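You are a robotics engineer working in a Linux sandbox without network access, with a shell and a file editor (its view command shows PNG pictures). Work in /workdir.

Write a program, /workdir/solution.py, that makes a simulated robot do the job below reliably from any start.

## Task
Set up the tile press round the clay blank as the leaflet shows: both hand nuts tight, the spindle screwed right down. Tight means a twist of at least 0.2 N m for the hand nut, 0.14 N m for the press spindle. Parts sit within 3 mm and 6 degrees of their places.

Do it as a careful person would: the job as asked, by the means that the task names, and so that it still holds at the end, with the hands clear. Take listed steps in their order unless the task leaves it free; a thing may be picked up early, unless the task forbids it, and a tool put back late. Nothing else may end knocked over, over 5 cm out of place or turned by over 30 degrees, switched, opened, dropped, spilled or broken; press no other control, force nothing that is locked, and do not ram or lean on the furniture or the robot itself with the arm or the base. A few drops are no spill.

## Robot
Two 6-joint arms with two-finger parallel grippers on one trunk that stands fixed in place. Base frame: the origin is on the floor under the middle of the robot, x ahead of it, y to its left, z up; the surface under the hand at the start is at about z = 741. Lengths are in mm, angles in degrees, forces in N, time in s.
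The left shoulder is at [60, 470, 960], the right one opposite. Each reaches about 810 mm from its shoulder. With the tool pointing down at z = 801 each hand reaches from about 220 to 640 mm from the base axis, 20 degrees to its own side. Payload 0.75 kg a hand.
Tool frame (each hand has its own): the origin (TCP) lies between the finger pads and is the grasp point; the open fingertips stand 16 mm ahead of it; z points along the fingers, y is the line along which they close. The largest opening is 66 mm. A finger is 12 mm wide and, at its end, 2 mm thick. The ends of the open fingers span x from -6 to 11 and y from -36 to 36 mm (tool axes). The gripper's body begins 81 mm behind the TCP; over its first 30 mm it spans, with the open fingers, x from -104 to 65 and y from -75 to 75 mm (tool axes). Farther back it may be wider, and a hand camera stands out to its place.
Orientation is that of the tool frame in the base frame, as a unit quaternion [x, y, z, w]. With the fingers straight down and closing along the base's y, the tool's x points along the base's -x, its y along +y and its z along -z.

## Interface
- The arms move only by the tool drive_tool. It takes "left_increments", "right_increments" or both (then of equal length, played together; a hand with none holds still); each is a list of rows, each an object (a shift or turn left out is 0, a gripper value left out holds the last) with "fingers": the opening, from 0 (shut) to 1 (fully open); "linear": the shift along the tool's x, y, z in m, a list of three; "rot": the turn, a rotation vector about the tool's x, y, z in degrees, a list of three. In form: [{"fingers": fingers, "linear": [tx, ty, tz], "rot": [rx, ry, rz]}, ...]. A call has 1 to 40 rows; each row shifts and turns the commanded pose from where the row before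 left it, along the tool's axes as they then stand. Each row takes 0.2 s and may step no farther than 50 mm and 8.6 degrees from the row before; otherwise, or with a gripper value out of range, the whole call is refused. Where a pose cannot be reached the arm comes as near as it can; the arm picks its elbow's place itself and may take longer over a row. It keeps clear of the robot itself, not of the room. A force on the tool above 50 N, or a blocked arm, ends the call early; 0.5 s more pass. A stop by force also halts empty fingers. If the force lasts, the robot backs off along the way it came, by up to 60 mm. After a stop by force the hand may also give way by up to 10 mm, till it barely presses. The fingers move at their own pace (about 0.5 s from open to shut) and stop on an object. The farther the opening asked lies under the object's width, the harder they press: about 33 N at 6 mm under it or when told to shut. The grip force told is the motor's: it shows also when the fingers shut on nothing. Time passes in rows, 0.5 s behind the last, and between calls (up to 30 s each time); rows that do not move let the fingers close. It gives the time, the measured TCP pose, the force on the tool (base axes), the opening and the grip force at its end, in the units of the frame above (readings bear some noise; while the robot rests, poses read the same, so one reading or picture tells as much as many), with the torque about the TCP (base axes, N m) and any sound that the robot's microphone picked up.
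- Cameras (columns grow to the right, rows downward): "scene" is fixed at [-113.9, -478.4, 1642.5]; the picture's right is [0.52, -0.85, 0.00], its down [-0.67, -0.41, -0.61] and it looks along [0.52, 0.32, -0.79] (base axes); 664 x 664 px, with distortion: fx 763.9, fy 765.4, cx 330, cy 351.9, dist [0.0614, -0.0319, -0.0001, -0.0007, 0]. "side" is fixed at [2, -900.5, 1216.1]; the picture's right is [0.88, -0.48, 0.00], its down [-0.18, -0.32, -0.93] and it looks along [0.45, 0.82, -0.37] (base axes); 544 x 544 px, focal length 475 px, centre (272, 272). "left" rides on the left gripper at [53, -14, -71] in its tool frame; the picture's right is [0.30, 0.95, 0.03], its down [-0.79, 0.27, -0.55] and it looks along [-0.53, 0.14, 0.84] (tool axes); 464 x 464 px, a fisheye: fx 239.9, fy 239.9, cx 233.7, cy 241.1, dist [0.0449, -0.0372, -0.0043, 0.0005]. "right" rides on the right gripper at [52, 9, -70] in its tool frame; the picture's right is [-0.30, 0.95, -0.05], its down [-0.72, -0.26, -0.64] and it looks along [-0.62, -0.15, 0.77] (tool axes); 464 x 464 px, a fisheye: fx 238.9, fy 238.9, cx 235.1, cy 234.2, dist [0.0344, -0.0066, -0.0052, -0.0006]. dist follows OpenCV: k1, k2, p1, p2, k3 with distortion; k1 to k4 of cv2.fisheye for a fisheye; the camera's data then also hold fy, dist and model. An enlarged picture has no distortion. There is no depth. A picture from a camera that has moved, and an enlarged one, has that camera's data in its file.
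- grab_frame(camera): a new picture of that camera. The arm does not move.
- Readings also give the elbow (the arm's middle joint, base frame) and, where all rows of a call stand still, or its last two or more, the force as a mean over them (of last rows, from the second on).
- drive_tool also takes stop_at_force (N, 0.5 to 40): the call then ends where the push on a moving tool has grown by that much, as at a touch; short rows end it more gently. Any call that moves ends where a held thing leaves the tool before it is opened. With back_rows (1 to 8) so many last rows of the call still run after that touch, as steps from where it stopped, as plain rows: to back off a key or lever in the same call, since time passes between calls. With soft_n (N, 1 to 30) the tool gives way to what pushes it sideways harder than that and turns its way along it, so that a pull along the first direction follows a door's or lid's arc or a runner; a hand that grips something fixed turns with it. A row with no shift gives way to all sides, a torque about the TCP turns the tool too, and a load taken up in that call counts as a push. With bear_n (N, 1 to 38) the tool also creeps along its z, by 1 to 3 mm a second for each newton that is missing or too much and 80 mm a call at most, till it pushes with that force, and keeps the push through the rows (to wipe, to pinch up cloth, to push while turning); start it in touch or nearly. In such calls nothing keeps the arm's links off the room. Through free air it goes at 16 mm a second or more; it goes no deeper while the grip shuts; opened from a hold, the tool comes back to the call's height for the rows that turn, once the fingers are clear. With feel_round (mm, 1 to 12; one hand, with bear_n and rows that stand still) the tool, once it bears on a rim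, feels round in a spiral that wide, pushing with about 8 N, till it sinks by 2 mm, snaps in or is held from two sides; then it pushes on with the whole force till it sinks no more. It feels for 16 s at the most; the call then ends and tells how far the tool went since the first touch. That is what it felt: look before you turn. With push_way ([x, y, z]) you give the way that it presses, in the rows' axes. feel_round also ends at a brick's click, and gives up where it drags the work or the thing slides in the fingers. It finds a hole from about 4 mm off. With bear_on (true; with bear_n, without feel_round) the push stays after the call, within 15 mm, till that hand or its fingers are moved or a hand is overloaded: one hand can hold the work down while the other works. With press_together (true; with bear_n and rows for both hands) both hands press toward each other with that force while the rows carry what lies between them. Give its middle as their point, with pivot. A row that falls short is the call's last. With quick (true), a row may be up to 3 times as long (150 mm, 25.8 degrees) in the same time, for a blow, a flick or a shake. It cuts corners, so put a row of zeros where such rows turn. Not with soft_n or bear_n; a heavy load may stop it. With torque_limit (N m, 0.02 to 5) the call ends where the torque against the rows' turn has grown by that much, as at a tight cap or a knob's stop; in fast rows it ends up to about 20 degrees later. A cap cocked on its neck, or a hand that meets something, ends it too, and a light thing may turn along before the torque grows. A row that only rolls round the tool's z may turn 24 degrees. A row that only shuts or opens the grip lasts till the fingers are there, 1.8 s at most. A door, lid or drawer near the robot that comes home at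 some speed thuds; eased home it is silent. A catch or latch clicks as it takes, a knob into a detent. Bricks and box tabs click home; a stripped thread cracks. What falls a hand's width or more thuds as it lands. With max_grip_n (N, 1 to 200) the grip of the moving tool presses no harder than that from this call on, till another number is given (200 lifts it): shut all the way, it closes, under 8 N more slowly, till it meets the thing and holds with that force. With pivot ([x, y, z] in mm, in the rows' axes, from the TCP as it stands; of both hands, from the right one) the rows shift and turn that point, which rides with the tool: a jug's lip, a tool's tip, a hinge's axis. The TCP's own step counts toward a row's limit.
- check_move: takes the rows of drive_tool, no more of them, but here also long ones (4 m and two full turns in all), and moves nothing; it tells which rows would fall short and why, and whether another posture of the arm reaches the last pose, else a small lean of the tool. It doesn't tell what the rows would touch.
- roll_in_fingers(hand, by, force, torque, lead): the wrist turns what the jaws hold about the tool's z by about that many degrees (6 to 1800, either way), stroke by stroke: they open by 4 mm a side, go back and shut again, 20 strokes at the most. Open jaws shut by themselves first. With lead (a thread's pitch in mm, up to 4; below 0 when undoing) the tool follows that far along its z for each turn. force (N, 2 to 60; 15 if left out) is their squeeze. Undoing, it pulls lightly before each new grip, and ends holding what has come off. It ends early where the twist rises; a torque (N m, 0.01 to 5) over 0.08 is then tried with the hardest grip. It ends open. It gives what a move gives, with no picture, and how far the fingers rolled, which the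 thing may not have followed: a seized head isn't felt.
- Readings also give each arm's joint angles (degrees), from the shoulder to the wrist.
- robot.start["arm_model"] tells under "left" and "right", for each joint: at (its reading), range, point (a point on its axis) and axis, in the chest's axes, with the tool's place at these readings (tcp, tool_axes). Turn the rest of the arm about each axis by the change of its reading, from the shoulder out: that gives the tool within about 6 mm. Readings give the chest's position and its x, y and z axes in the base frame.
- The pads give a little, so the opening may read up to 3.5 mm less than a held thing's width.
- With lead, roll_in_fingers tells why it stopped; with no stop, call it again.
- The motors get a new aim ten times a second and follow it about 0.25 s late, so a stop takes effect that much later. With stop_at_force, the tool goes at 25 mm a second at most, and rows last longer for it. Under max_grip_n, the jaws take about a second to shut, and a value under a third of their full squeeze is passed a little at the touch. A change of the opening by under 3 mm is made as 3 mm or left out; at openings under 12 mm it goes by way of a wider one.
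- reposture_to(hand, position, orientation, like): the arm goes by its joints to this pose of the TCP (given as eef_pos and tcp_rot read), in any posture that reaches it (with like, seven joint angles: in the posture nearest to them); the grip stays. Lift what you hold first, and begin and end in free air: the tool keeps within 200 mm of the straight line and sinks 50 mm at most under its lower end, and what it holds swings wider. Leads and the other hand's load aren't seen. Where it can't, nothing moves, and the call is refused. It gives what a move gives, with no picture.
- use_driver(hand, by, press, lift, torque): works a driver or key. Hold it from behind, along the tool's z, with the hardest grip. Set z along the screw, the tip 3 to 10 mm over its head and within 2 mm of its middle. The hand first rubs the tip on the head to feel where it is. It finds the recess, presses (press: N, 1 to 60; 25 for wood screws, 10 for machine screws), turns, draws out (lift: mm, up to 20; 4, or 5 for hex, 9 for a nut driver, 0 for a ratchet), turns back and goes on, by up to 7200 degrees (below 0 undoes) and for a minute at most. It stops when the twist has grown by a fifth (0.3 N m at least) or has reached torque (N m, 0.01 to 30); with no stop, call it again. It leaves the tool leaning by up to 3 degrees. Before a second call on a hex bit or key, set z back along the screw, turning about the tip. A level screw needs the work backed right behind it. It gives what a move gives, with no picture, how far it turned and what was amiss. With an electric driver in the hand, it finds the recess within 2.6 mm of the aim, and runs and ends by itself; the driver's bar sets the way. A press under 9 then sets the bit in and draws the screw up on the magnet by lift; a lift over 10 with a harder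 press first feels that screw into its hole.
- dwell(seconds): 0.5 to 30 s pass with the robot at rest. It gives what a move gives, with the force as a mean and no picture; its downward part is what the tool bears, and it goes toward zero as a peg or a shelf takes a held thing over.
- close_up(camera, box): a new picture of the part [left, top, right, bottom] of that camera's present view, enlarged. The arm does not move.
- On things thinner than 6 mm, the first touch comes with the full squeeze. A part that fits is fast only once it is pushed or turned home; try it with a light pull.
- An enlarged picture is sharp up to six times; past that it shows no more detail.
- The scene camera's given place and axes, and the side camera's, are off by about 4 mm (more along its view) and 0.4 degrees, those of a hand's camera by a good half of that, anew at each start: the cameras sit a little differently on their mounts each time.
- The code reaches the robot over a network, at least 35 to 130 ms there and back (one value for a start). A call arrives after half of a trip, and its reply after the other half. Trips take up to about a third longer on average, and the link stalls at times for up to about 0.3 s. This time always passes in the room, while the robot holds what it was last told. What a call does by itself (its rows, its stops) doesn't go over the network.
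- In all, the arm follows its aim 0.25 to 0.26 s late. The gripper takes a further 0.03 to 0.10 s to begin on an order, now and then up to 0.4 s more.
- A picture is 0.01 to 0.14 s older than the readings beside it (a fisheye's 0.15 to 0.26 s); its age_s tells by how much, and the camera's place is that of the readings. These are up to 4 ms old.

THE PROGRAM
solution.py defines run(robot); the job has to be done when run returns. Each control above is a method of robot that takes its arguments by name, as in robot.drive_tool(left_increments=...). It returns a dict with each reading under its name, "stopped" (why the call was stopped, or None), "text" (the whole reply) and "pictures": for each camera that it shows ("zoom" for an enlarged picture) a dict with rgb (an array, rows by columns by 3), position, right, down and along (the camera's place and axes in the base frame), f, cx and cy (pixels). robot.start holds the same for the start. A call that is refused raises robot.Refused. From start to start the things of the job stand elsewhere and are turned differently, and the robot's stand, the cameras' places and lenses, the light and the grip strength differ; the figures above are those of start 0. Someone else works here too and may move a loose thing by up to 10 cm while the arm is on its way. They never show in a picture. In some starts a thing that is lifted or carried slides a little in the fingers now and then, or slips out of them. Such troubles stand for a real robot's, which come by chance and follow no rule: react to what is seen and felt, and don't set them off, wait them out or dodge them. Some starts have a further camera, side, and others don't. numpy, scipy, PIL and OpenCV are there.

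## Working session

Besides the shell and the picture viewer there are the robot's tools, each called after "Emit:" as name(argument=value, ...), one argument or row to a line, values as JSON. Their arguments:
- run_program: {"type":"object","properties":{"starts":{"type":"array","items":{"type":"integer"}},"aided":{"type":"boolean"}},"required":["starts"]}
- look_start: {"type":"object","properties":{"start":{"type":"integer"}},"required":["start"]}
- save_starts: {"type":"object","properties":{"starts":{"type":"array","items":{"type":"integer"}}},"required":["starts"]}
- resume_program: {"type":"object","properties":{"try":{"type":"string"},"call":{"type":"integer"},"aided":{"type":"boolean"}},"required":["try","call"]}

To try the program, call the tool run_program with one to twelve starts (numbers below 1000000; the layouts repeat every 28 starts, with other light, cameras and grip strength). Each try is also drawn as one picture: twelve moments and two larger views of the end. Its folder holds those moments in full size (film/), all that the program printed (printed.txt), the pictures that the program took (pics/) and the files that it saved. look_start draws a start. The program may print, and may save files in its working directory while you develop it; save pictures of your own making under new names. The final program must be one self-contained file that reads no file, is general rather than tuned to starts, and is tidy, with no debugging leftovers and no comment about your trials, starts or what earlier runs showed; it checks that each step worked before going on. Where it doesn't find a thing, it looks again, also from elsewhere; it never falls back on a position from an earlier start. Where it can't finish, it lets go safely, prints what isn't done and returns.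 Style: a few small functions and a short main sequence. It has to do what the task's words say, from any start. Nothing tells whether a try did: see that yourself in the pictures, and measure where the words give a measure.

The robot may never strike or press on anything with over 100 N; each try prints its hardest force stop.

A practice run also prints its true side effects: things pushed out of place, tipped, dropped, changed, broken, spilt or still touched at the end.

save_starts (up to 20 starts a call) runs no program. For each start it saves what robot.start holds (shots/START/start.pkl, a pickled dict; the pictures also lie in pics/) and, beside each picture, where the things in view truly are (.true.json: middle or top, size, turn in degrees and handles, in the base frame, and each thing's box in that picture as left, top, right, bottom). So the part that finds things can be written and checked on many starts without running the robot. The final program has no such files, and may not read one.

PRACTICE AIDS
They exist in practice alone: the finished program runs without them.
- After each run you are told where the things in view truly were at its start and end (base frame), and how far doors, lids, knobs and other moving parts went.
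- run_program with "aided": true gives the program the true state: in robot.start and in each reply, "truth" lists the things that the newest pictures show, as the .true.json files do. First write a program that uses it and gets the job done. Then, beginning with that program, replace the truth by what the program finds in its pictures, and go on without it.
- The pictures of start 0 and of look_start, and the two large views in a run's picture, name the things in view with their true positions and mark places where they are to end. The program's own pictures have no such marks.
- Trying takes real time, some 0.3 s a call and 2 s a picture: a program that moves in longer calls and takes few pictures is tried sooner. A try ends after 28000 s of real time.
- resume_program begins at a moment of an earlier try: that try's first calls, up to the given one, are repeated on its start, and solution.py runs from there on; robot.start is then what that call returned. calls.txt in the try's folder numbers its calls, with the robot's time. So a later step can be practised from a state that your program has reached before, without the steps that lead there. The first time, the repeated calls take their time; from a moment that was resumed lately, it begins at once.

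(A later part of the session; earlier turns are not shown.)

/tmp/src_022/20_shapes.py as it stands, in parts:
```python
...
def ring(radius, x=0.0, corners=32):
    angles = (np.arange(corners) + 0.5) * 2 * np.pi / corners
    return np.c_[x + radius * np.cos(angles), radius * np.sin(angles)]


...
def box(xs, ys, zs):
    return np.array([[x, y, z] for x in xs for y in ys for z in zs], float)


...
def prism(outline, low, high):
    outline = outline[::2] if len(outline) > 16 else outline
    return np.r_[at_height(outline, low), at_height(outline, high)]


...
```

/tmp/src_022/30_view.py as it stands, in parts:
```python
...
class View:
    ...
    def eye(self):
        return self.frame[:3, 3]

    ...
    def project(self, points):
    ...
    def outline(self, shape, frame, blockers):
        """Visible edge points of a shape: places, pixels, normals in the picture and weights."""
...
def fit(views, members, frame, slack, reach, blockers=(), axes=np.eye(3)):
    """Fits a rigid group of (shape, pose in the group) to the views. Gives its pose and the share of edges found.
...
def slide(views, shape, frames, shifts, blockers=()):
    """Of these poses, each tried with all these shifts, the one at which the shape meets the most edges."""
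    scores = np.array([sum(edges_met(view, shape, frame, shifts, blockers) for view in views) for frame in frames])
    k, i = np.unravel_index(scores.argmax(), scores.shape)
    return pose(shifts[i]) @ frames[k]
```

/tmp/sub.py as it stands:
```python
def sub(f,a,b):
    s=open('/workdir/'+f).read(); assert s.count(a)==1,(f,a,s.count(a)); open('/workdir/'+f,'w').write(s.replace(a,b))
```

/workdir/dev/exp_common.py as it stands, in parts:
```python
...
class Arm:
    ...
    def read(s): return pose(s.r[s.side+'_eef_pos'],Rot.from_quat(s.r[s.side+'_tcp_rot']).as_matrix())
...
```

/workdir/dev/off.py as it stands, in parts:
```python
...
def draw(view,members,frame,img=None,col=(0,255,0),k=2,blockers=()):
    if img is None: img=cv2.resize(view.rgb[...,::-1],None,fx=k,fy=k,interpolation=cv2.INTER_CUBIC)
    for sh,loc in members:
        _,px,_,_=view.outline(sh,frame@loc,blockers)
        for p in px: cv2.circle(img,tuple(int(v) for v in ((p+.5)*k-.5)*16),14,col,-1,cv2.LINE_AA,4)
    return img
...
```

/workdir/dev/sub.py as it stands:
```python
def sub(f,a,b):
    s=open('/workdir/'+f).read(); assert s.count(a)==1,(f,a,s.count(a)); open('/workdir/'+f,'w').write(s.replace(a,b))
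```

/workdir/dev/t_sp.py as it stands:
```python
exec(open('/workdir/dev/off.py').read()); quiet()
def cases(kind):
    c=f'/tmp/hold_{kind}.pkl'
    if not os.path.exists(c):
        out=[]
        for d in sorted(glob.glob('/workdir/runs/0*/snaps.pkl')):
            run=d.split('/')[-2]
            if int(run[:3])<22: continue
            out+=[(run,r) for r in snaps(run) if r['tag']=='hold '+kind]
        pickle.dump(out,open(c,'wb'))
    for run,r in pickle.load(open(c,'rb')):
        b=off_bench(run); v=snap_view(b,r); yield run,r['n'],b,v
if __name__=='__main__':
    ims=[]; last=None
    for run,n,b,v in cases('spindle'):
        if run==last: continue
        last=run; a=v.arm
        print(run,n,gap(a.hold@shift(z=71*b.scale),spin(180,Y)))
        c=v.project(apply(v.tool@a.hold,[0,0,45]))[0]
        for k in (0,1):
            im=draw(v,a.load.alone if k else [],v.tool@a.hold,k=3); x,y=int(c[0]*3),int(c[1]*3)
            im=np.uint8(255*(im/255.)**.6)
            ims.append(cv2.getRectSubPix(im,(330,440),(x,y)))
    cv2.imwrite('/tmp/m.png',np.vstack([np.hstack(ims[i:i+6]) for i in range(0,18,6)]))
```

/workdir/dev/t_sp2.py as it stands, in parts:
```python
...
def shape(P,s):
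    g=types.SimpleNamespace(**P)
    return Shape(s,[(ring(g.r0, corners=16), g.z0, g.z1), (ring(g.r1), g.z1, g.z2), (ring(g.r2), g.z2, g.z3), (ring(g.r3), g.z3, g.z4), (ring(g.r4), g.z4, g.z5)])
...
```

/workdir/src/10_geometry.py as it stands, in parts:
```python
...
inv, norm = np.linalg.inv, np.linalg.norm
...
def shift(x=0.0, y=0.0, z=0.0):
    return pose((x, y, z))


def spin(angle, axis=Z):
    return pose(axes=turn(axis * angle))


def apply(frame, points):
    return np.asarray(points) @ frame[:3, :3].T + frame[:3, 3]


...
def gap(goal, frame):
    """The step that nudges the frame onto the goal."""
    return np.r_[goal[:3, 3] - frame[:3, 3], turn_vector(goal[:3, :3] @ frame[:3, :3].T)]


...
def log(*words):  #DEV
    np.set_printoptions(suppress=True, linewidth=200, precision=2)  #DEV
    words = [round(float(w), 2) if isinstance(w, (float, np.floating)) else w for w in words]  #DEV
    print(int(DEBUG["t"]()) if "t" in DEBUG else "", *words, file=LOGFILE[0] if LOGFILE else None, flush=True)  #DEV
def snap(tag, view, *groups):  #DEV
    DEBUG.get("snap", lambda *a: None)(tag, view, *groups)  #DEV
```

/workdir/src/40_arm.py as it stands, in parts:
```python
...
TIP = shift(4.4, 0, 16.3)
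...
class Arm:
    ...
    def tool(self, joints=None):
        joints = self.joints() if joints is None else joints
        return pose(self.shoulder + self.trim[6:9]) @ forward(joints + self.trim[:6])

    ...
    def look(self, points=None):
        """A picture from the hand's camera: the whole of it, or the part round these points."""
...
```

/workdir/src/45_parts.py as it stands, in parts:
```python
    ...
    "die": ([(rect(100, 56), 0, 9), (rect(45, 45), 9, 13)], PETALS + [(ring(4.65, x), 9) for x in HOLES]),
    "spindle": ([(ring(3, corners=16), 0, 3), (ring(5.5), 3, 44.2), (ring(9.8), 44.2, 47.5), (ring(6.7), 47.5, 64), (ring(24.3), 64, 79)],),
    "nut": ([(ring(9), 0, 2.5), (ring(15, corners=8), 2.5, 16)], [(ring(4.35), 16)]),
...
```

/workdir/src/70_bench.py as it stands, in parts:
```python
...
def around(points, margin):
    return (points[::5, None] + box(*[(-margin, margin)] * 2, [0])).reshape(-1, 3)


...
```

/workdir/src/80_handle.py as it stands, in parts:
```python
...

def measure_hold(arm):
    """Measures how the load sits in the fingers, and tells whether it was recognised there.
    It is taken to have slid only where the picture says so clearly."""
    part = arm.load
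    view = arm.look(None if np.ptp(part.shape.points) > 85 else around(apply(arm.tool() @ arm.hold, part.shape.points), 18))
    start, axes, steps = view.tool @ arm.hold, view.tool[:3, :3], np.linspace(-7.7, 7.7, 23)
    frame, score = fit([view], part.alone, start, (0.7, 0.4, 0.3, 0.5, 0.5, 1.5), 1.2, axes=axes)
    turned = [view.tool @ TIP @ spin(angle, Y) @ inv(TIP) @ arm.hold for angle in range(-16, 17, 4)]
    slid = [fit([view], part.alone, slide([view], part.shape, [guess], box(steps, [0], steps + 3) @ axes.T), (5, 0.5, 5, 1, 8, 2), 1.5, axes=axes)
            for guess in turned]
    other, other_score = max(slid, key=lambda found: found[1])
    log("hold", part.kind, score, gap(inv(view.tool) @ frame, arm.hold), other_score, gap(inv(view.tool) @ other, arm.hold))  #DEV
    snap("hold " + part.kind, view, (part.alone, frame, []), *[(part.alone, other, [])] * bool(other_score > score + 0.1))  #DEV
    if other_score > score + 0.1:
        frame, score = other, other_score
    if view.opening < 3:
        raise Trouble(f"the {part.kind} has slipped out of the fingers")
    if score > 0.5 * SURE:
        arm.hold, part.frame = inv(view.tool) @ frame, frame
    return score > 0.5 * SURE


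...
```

View /tmp/m.png

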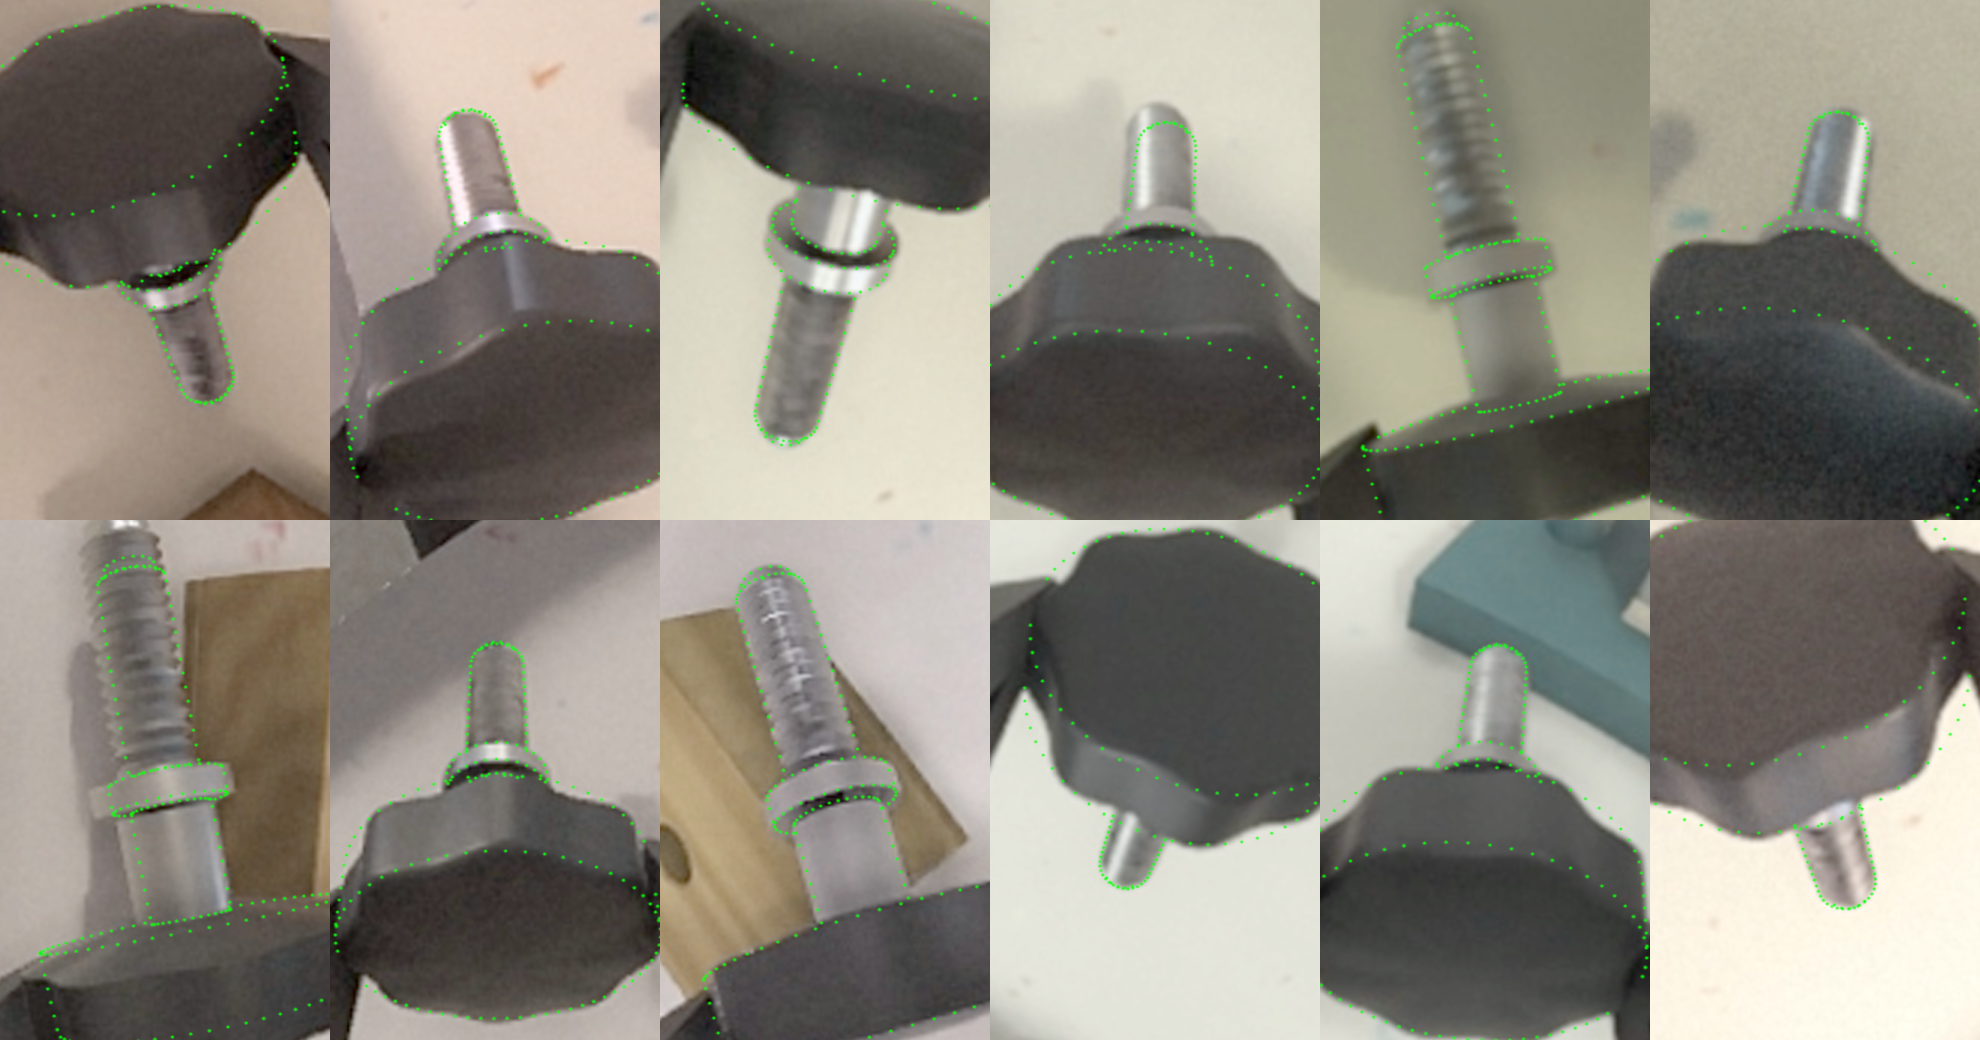

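```bash
cd /workdir && python3 - <<'E'
exec(open('dev/sub.py').read())
sub('src/45_parts.py','[(ring(3, corners=16), 0, 3), (ring(5.5), 3, 44.2), (ring(9.8), 44.2, 47.5), (ring(6.7), 47.5, 64), (ring(24.3), 64, 79)],),',
 '[(ring(3, corners=16), 0, 4.6), (ring(5.7, corners=96), 4.6, 41.5), (ring(9.3), 41.5, 46.3), (ring(6.7), 46.3, 65),\n                 (ring(24.4), 65, 79)],),')
sub('src/20_shapes.py','outline = outline[::2] if len(outline) > 16 else outline','outline = outline[::max(1, len(outline) // 16)]')
sub('src/80_handle.py','''def measure_hold(arm):
    """Measures how the load sits in the fingers, and tells whether it was recognised there.
    It is taken to have slid only where the picture says so clearly."""
    part = arm.load
    view = arm.look(None if np.ptp(part.shape.points) > 85 else around(apply(arm.tool() @ arm.hold, part.shape.points), 18))
    start, axes, steps = view.tool @ arm.hold, view.tool[:3, :3], np.linspace(-7.7, 7.7, 23)
    frame, score = fit([view], part.alone, start, (0.7, 0.4, 0.3, 0.5, 0.5, 1.5), 1.2, axes=axes)
    turned = [view.tool @ TIP @ spin(angle, Y) @ inv(TIP) @ arm.hold for angle in range(-16, 17, 4)]
    slid = [fit([view], part.alone, slide([view], part.shape, [guess], box(steps, [0], steps + 3) @ axes.T), (5, 0.5, 5, 1, 8, 2), 1.5, axes=axes)
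            for guess in turned]
    other, other_score = max(slid, key=lambda found: found[1])
    log("hold", part.kind, score, gap(inv(view.tool) @ frame, arm.hold), other_score, gap(inv(view.tool) @ other, arm.hold))  #DEV
    snap("hold " + part.kind, view, (part.alone, frame, []), *[(part.alone, other, [])] * bool(other_score > score + 0.1))  #DEV
    if other_score > score + 0.1:
        frame, score = other, other_score
''','''def find_in_hand(view, part, hold):
    """The pose of a held part and the share of its edges found. The farther it seems to have slid, the more clearly
    the picture has to say so."""
    pinch, axes, steps = view.tool @ TIP, view.tool[:3, :3], np.linspace(-7.7, 7.7, 23)
    members, shifts = [(part.shape, inv(TIP) @ hold)], box(steps, (-0.7, 0, 0.7), steps + 3) @ axes.T
    fits = [fit([view], members, pinch, (0.7, 0.4, 0.3, 0.5, 0.5, 1.5), 1.2, axes=axes)]
    for angle in range(-16, 17, 4):
        guess = slide([view], part.shape, [pinch @ spin(angle, Y) @ members[0][1]], shifts) @ inv(members[0][1])
        fits.append(fit([view], members, guess, (5, 0.5, 5, 1.5, 8, 2), 1.5, axes=axes))
    doubts = [0] + [0.05 + 0.009 * norm(gap(frame, pinch)) for frame, _ in fits[1:]]
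    frame, score = fits[np.argmax([score - doubt for (_, score), doubt in zip(fits, doubts)])]
    log("hold", part.kind, fits[0][1], gap(inv(pinch) @ fits[0][0], np.eye(4)), score, gap(inv(pinch) @ frame, np.eye(4)))  #DEV
    snap("hold " + part.kind, view, (members, fits[0][0], []), *[(members, frame, [])] * (frame is not fits[0][0]))  #DEV
    return frame @ members[0][1], score


def measure_hold(arm):
    """Measures how the load sits in the fingers, and tells whether it was recognised there."""
    part = arm.load
    view = arm.look(None if np.ptp(part.shape.points) > 85 else around(apply(arm.tool() @ arm.hold, part.shape.points), 18))
    frame, score = find_in_hand(view, part, arm.hold)
''')
E
cat > dev/t_sp3.py <<'E'
__name__='x'; exec(open('/workdir/dev/t_sp.py').read())
kind=sys.argv[1]; rng=np.random.default_rng(0); ims=[]; errs=[]; hold=None
for run,n,b,v in cases(kind):
    L=open(f'/workdir/runs/{run}/log.txt').read().split('\n'); k=[i for i,l in enumerate(L) if l.endswith(f'snap {n}')][0]
    first='gripped' in L[k-2]
    if first: hold=v.arm.hold
    p=v.arm.load; f,s=find_in_hand(v,p,hold); h=inv(v.tool)@f
    g=gap(inv(TIP)@h@inv(hold)@TIP,np.eye(4)); hold=h; e=[]
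    for _ in range(3):
        d=TIP@shift(rng.normal()*2,0,-abs(rng.normal()*4))@spin(rng.normal()*4,Y)@inv(TIP)
        f2,s2=find_in_hand(v,p,d@h); e.append(norm((inv(f)@f2)[:2,3]))
    errs+=e
    if len(sys.argv)>2 and (norm(g)>2.5 or max(e)>2): print(run,n,first,round(s,2),g.round(1),np.round(e,1))
    c=v.project(apply(f,p.shape.middle))[0]; k=1.3 if v.fisheye is None else 2
    if norm(g)>2.5 or max(e)>2:
        im=draw(v,p.alone,f,k=k); im=np.uint8(255*(im/255.)**.6); ims.append(cv2.getRectSubPix(im,(260,380),(int(c[0]*k),int(c[1]*k))))
print(kind,len(errs),np.percentile(errs,[50,80,90,95,100]))
ims=(ims+[0*ims[0]]*21)[:21]
cv2.imwrite('/tmp/m.png',np.vstack([np.hstack(ims[i:i+7]) for i in range(0,21,7)]))
E
time python3 dev/t_sp3.py spindle v
```

```text
022_start0 173 True 0.62 [ 2.2 -0.1 -2.6 -0.5 -0.   0.5] [0.1 0.1 0.1]
022_start2 126 True 0.67 [ 1.   0.7 -3.4 -0.1 -0.1  0.4] [1.1 1.5 2.1]
022_start2 132 True 0.56 [ 4.  -0.2 -4.6 -0.2  0.   0.1] [1.6 1.9 1.6]
022_start2 137 False 0.56 [-0.1 -0.   0.  -0.   0.   0.1] [0.2 0.1 4.1]
022_start26 170 False 0.51 [-0.1 -0.1 -0.   0.   0.  -0. ] [1.3 1.8 3.4]
022_start4 132 True 0.44 [ 0.5 -0.3  0.  -0.  -0.1  0.3] [ 9.4 10.3 12.1]
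022_start4 133 False 0.54 [ 5.8  0.7 -2.7  0.2  4.5 -0.4] [0.2 0.2 0.3]
022_start4 140 True 0.61 [ 0.1 -0.2  0.1 -0.   0.   0.2] [0.6 0.6 2.6]
022_start7 160 True 0.72 [ 1.6  0.3 -4.1 -0.1  0.   0.4] [0.1 0.1 0.1]
025_start1 118 True 0.4 [ 0.1 -0.  -0.2  0.   0.2 -0.2] [3.8 4.  5.5]
025_start1 119 False 0.54 [ 1.3 -0.3 -3.1 -0.1 -0.8  0.2] [0.7 3.2 0.5]
025_start1 125 False 0.55 [-0.2 -0.  -0.   0.1 -0.1 -0.3] [2.  2.2 1.3]
025_start13 172 True 0.58 [-2.6 -0.7  2.9 -0.1  4.7 -0. ] [0.1 0.1 0.2]
025_start21 130 True 0.33 [-0.3 -0.1  0.1 -0.2  0.2  0.7] [13.4  6.4 13.6]
025_start21 131 False 0.32 [-0.  -0.1  0.1 -0.1  0.1  0.3] [0.6 4.1 6.3]
025_start21 134 False 0.36 [-0.1 -0.   0.  -0.2  0.1  0.7] [4.3 3.2 4.2]
025_start21 139 True 0.58 [-0.3  0.3 -0.  -0.3 -0.1  1.1] [2.1 2.1 2.1]
spindle 144 [ 0.66  1.64  3.36  5.28 13.58]
real	1m4.285s
user	1m5.260s
sys	0m1.212s
```

View /tmp/m.png

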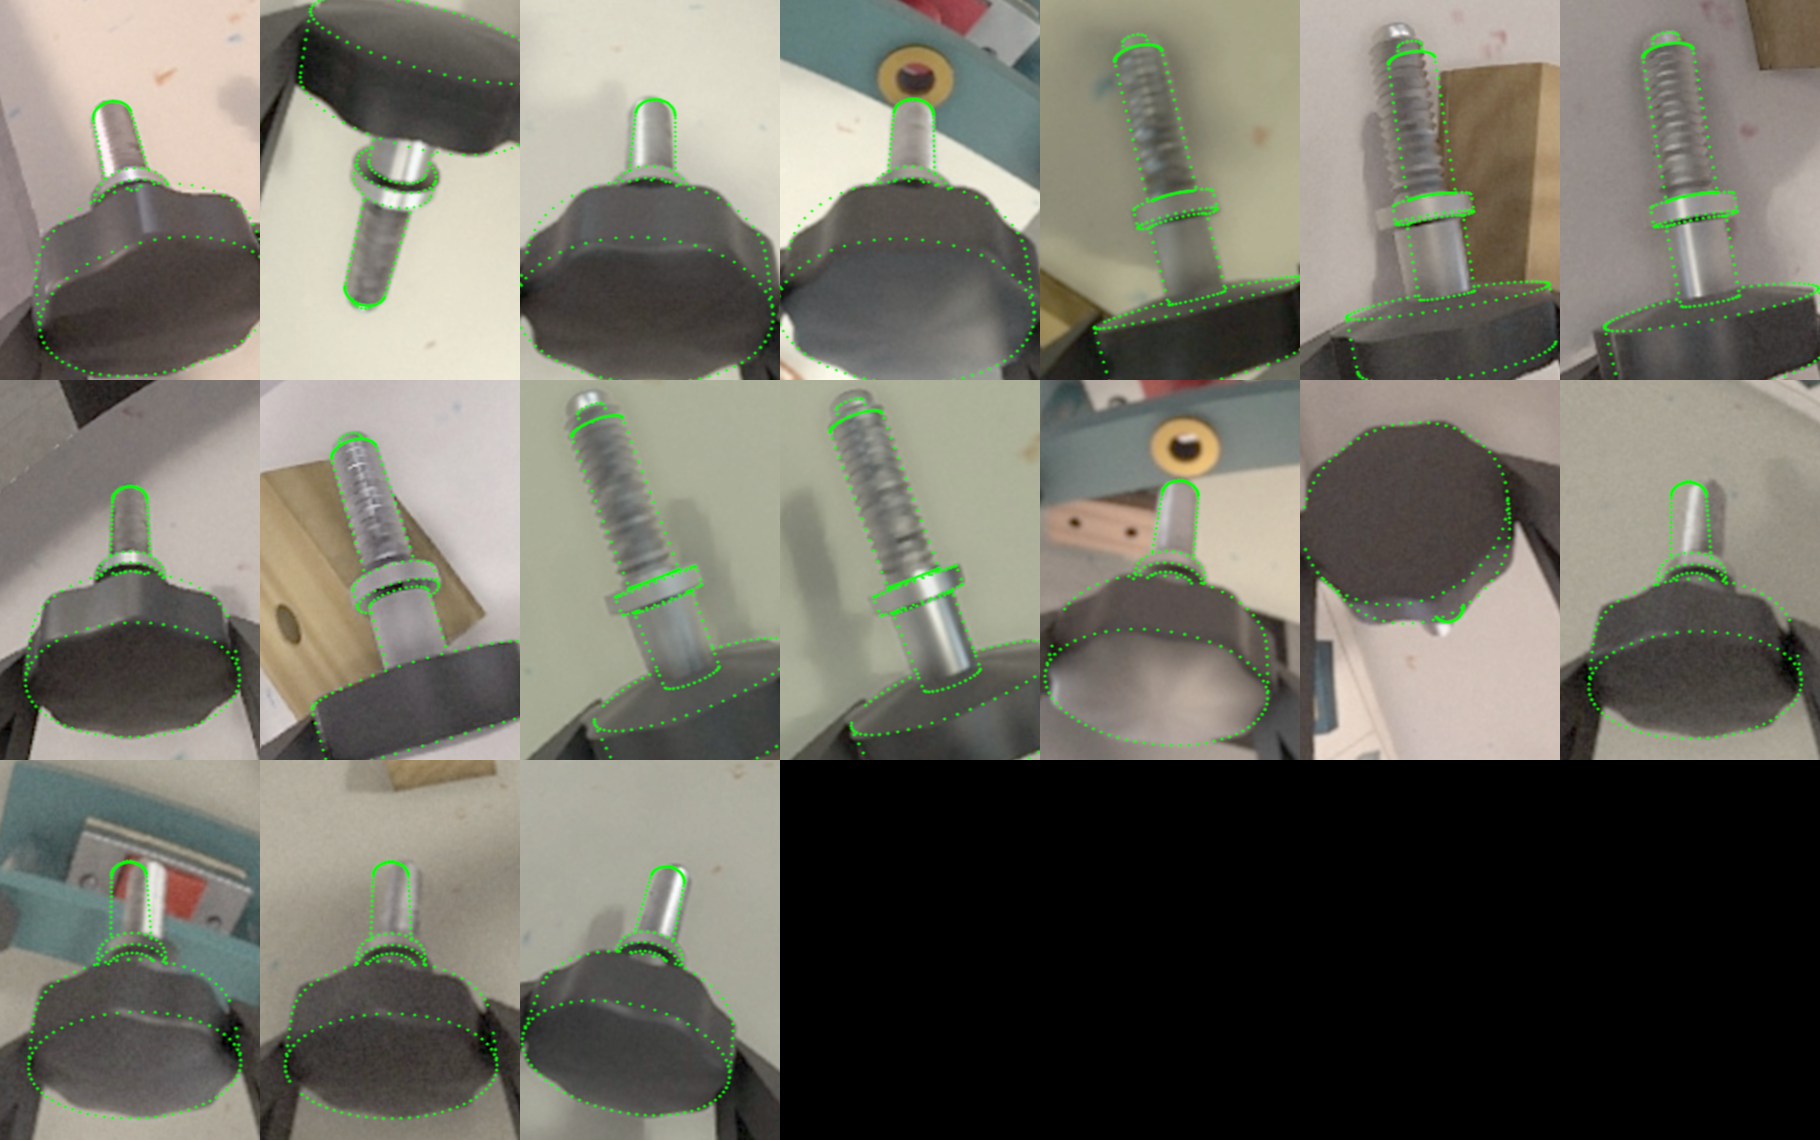

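```bash
cd /workdir && python3 - <<'E'
exec(open('dev/sub.py').read())
sub('src/80_handle.py','''    members, shifts = [(part.shape, inv(TIP) @ hold)], box(steps, (-0.7, 0, 0.7), steps + 3) @ axes.T
    fits = [fit([view], members, pinch, (0.7, 0.4, 0.3, 0.5, 0.5, 1.5), 1.2, axes=axes)]
    for angle in range(-16, 17, 4):
        guess = slide([view], part.shape, [pinch @ spin(angle, Y) @ members[0][1]], shifts) @ inv(members[0][1])
        fits.append(fit([view], members, guess, (5, 0.5, 5, 1.5, 8, 2), 1.5, axes=axes))
''','''    local, shifts = inv(TIP) @ hold, box(steps, [0], steps + 3) @ axes.T
    fits = [fit([view], [(part.shape, local)], pinch, (0.7, 0.4, 0.3, 0.8, 0.5, 1.5), 1.2, axes=axes)]
    for angle in range(-16, 17, 4):
        guess = slide([view], part.shape, [pinch @ spin(cant, X) @ spin(angle, Y) @ local for cant in (0, -3, 3)], shifts)
        fits.append(fit([view], [(part.shape, local)], guess @ inv(local), (5, 0.5, 5, 2, 8, 2), 1.5, axes=axes))
''')
sub('src/80_handle.py','(members, fits[0][0], []), *[(members, frame, [])]','([(part.shape, local)], fits[0][0], []), *[([(part.shape, local)], frame, [])]')
sub('src/80_handle.py','return frame @ members[0][1], score','return frame @ local, score')
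E
time python3 dev/t_sp3.py spindle v
```

```text
022_start0 173 True 0.62 [ 2.2 -0.1 -2.6 -0.6  0.   0.3] [0.1 0.1 0.1]
022_start0 174 False 0.48 [-0.1 -0.1 -0.1  0.1  0.4 -0.3] [0.6 2.6 1.8]
022_start2 126 True 0.69 [ 1.2  0.1 -3.2  0.1 -0.8 -0. ] [0.7 0.6 2.1]
022_start2 132 True 0.57 [ 4.5  0.1 -5.3  2.5  0.   0.2] [0.5 0.3 2.9]
022_start2 137 False 0.52 [-0.1 -0.  -0.  -0.2 -0.1  0.3] [0.4 0.3 4. ]
022_start26 169 True 0.49 [ 0.1 -0.3  0.1 -0.1 -0.1  0.2] [1.8 2.  1.4]
022_start26 170 False 0.49 [-0.3 -0.1  0.2  0.  -0.2 -0.1] [2.  1.2 4. ]
022_start4 132 True 0.6 [ 1.7 -0.2 -5.4  2.9  4.7  0.1] [0.4 0.7 0.5]
022_start4 133 False 0.52 [ 4.6  0.1  3.5 -2.7  0.4  0.2] [0.2 0.2 0. ]
022_start4 140 True 0.61 [ 0.1 -0.2  0.1 -0.1  0.   0.2] [0.6 0.9 2.6]
022_start7 160 True 0.72 [ 1.5  0.  -3.5 -0.4  0.5  0.4] [0.2 0.1 0.1]
022_start7 173 True 0.57 [ 0.1  0.1  0.   0.5 -0.2 -0.8] [2.  1.8 1.9]
025_start1 118 True 0.4 [ 0.1 -0.  -0.2  0.   0.2 -0.2] [3.8 4.4 5.5]
025_start1 119 False 0.54 [ 1.3 -0.3 -3.1 -0.2 -0.8  0.1] [0.7 0.2 0.5]
025_start10 155 True 0.45 [-0.2 -0.1 -2.1  3.1 -0.   0.2] [0.4 0.2 0.4]
025_start10 156 False 0.44 [-0.   0.1 -0.   0.1 -0.   0.5] [7.1 0.6 0.6]
025_start10 161 True 0.57 [-0.2 -0.   0.1  0.5  0.1 -0.7] [2.6 2.5 1.6]
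025_start13 172 True 0.57 [-1.8 -0.2  1.9 -0.1  4.9  0.3] [1.6 0.2 0.5]
025_start13 173 False 0.6 [-0.   0.  -0.  -0.   0.   0.1] [0.4 6.8 6.6]
025_start21 130 True 0.6 [-1.7  0.2  2.1 -5.2  0.8  1. ] [1.1 1.2 1. ]
025_start21 134 False 0.47 [-0.1 -0.1 -0.1 -0.2  0.1  0.3] [0.4 1.5 2.4]
025_start21 139 True 0.69 [-0.4 -0.1  0.  -3.4  1.2  0.2] [1.1 0.5 1.5]
spindle 144 [0.52 1.44 2.05 3.7  7.05]
real	1m9.755s
user	1m9.295s
sys	0m0.544s
```

View /tmp/m.png

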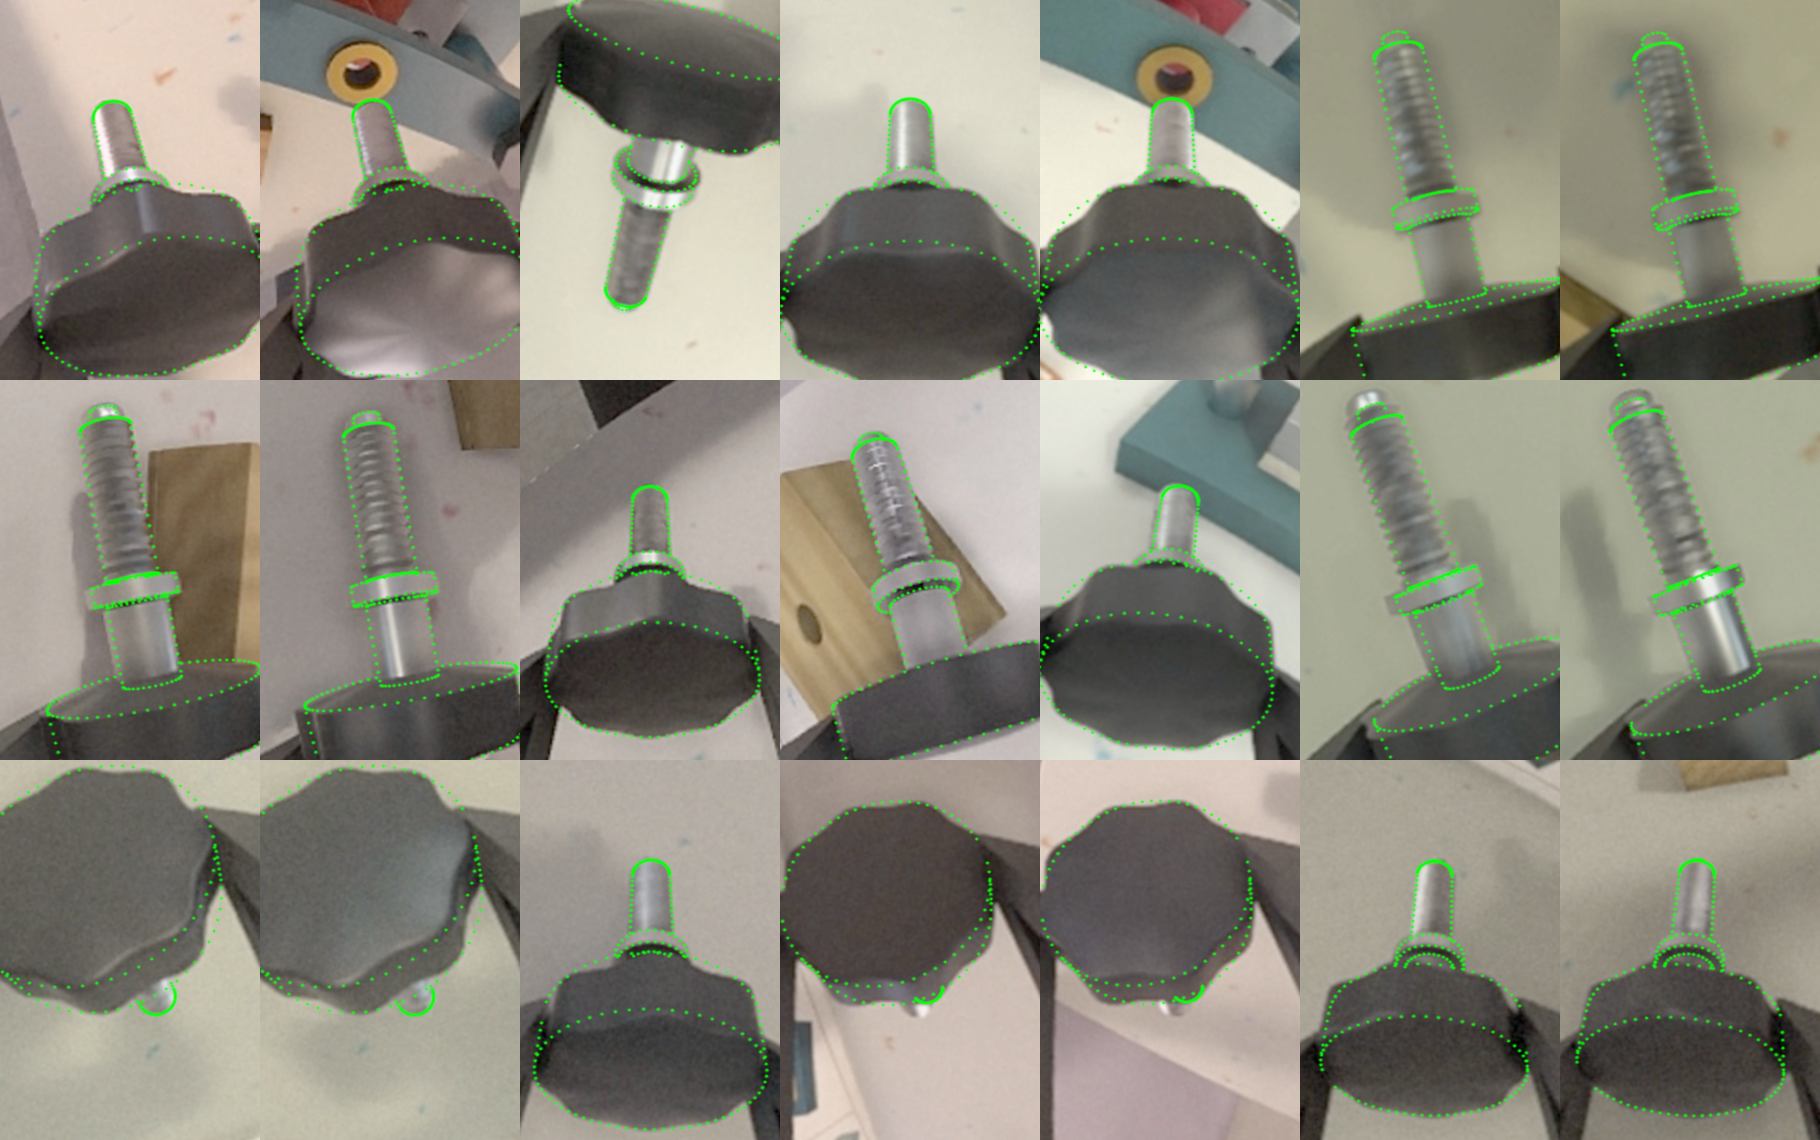

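```bash
cd /workdir && (for k in pin nut clay punch; do python3 dev/t_sp3.py $k v 2>&1 | cut -c1-120; cp /tmp/m.png /tmp/m_$k.png; done > /tmp/a.txt &  for k in die mould crossbar; do python3 dev/t_sp3.py $k v 2>&1 | grep -v '^ \|Traceback' | cut -c1-120; done > /tmp/b.txt; wait); cat /tmp/a.txt /tmp/b.txt
```

```text
022_start0 25 False 0.56 [-1.4 -0.2  2.   0.1  1.  -0. ] [0.5 0.8 0.7]
022_start0 33 True 0.51 [ 1.4  0.3  0.7 -4.   9.2 -0.2] [0.1 0.2 0.1]
022_start12 9 False 0.47 [-0.  -0.  -0.  -0.   0.1  0. ] [3.1 0.1 0.2]
022_start18 27 False 0.41 [ 0.1  0.1  0.   0.1 -0.1 -0. ] [3.6 2.1 0. ]
022_start18 37 False 0.38 [-0.1  0.  -0.   0.1 -0.  -0.1] [2.3 3.4 1. ]
022_start4 8 True 0.43 [-0.1  0.2 -0.   0.2 -0.  -0.1] [1.  5.  0.9]
022_start4 9 False 0.42 [-0.5  0.1  2.4 -0.3 -1.9  0. ] [1.  0.1 1.4]
022_start4 18 True 0.4 [-0.2  0.2 -0.   0.3 -0.1 -0.1] [4.9 0.6 2. ]
022_start4 19 False 0.38 [-0.1 -0.   0.1 -0.1 -0.2  0.1] [3.6 1.3 2.1]
022_start9 23 False 0.44 [-0.1  0.1 -0.1  0.1  0.2 -0. ] [0.1 6.2 0. ]
024_start27 23 True 0.5 [-0.2  0.2 -0.  -0.4 -0.1 -0. ] [0.  0.3 7. ]
024_start4 26 True 0.4 [0.9 0.1 1.1 2.4 7.6 0.3] [3.8 4.  3.9]
024_start4 36 True 0.46 [-3.9  0.4  4.9 -0.1 -1.9 -0.1] [1.3 1.4 1.3]
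024_start4 37 False 0.51 [-1.   0.4  2.5 -0.9  0.5 -0.4] [0.8 0.8 1. ]
024_start50 41 True 0.5 [-0.  -0.3  0.  -0.1 -0.1  0.2] [2.9 3.5 2.6]
024_start50 42 False 0.61 [ -1.6   0.    1.1  -0.1 -12.1   0.6] [0.7 3.9 1.1]
024_start55 24 True 0.5 [-1.1  0.2 -0.9  0.2  2.7 -0.1] [0.6 0.1 0. ]
025_start1 18 False 0.53 [ 0.   0.   0.1  0.1 -0.  -0.1] [0.9 0.9 3.8]
025_start10 27 True 0.48 [-0.3  0.3 -0.1 -0.2  0.   0. ] [0.4 3.5 0.2]
025_start13 25 False 0.43 [-0.3  0.1 -0.1  0.2  0.1 -0.1] [2.8 0.  0.2]
025_start13 33 True 0.57 [-1.8  0.5  1.1  0.3  1.7  0.1] [0.4 0.3 0.4]
025_start13 34 False 0.49 [ 0.  0.  0. -0.  0.  0.] [5.8 0.7 0.3]
025_start3 27 True 0.59 [-2.1 -0.4  1.   0.5  1.8 -0.1] [0.3 0.2 0.2]
025_start6 12 True 0.65 [-2.   0.5  2.5  0.3  1.7 -0.1] [0.4 0.3 0.4]
025_start6 13 False 0.59 [ 0.  -0.   0.   0.1  0.1  0. ] [0.4 3.1 0. ]
025_start6 23 False 0.47 [ 0.  -0.1  0.1  0.2 -0.1 -0.1] [0.5 0.4 3.1]
pin 210 [0.74 1.38 2.31 3.62 7.04]
022_start0 106 False 0.65 [-0.  -0.1  1.6  0.3  2.  -0.5] [0.2 0.8 0.7]
022_start26 117 True 0.62 [-0.2  0.2 -0.2  0.2 -0.4 -0.2] [2.9 2.7 0. ]
022_start4 79 False 0.68 [ 0.1 -0.2  4.3  0.1  3.  -0.1] [0.4 0.8 0.3]
024_start14 4 True 0.75 [-0.7 -0.2  0.6  0.2 -2.4  0.3] [0.2 0.1 0.1]
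024_start27 9 True 0.69 [ 1.3 -0.2 -2.1  0.1 -1.  -0.8] [0.6 0.6 0.7]
024_start27 38 True 0.73 [ 1.7 -0.2 -2.2 -0.4 -4.1  0.9] [0.1 0.2 0.8]
024_start50 57 True 0.58 [ 0.6  0.1  3.3  0.7 -1.7 -0.1] [0.2 0.1 0.1]
025_start1 70 True 0.8 [ 1.7  0.4 -2.2 -2.5 -1.9 -0.7] [1.1 0.1 0.7]
025_start10 104 False 0.69 [ 0.4 -0.   2.2 -0.2  2.7  0.4] [0.  0.1 0.1]
nut 243 [0.26 0.75 0.95 1.12 2.9 ]
022_start18 64 True 0.81 [-2.2  0.2 -2.4  0.2  0.9 -0.3] [0. 0. 0.]
022_start18 65 False 0.71 [ 0.   0.2  0.4  1.5 -2.4  0.7] [0.1 0.1 0.1]
022_start26 74 True 0.81 [ 0.7  0.1 -1.   0.1 -2.2  0.2] [0. 0. 0.]
022_start4 52 False 0.76 [-0.  -0.1  4.5  0.8 -0.5  0.1] [0.1 0.1 0.1]
022_start9 51 True 0.76 [ 1.1  0.2 -0.9  1.3  2.8  0.3] [0.1 0.1 0.1]
022_start9 52 False 0.76 [-0.1  0.   2.8 -1.9 -6.7 -0.2] [0.2 0.2 0.1]
024_start50 25 True 0.79 [ 0.3  0.1 -1.  -0.1  2.3  0.2] [0.2 0.  0.1]
024_start50 26 False 0.01 [-0.   0.   0.   0.  -0.  -0.1] [2.3 1.2 1.3]
025_start10 55 False 0.05 [ 0.2 -0.   0.  -0.   0.  -0.1] [2.3 1.5 2.2]
025_start10 60 True 0.74 [ 0.  -0.2 -0.8 -0.2 -3.7 -0.3] [0. 0. 0.]
025_start10 66 True 0.73 [ 1.4  0.1 -2.9  0.3 -0.6  0.5] [0. 0. 0.]
025_start10 67 False 0.58 [-0.7 -0.1  4.7  0.1 -0.5  0.2] [0.1 0.1 0.1]
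025_start3 73 False 0.74 [ 0.   0.   5.1  0.2 -0.8  0.4] [0. 0. 0.]
025_start6 49 True 0.83 [ 0.9  0.1 -0.8 -1.  -2.2  0.1] [0. 0. 0.]
025_start8 65 False 0.01 [-0.  0.  0.  0.  0.  0.] [2.4 1.8 3.7]
025_start8 72 True 0.8 [-2.   0.2 -3.8  0.2  0.5 -0. ] [0.3 0.  0. ]
clay 150 [0.06 0.14 0.26 1.34 3.66]
022_start0 10 True 0.76 [-0.8 -0.1 -1.2  1.2 -0.3 -1.7] [0.8 0.1 0.1]
022_start0 11 False 0.69 [ 0.9 -0.1  4.5 -1.4 -1.8 -2.7] [0.1 0.2 0.2]
022_start12 71 False 0.56 [-0.3 -0.2  4.6  0.4  0.1 -1.2] [0.3 0.5 0.3]
022_start26 88 True 0.72 [-1.4  0.2  7.8 -0.4 -0.6 -0.5] [0. 0. 0.]
022_start26 89 False 0.59 [ 0.2  0.1  2.   0.9  0.8 -1. ] [0.3 0.5 0.2]
025_start10 85 False 0.53 [-0.4 -0.   4.5 -0.9 -0.7  1. ] [0.3 0.1 0.2]
punch 141 [0.12 0.33 0.42 0.56 1.48]
022_start12 37 False 0.67 [-0.1 -0.   1.5 -0.7 -2.9  0.2] [0.1 0.1 0.2]
022_start9 32 False 0.7 [-0.  -0.2  0.7  0.2 -3.7 -0.1] [0.  0.  0.4]
die 138 [0.11 0.26 0.4  0.55 0.97]
025_start3 52 False 0.68 [ 1.6 -0.   5.6 -0.4 -0.2 -0.2] [0. 0. 0.]
mould 132 [0.2  0.4  0.76 0.93 1.76]
022_start12 96 False 0.83 [ 0.1  0.1  2.1 -0.8  1.9  0.2] [0.1 0.1 0.1]
022_start12 142 False 0.79 [-0.2 -0.3  2.7  1.5 -0.6  0.2] [0.4 0.4 0.4]
025_start10 95 False 0.76 [-0.2  0.3  4.  -0.5  0.3 -0.1] [0.1 0.3 0.2]
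025_start13 98 False 0.91 [-0.4  0.1  0.1 -0.5 -4.6 -0.3] [0.1 0.2 0.1]
025_start13 104 True 0.87 [ 0.2 -0.2 -0.   0.  -0.2 -0. ] [0.1 2.2 0.1]
crossbar 252 [0.11 0.31 0.45 0.7  2.18]
```

```bash
cd /workdir && python3 dev/t_sp3.py pin
```

```text
pin 210 [0.74 1.38 2.31 3.62 7.04]
```

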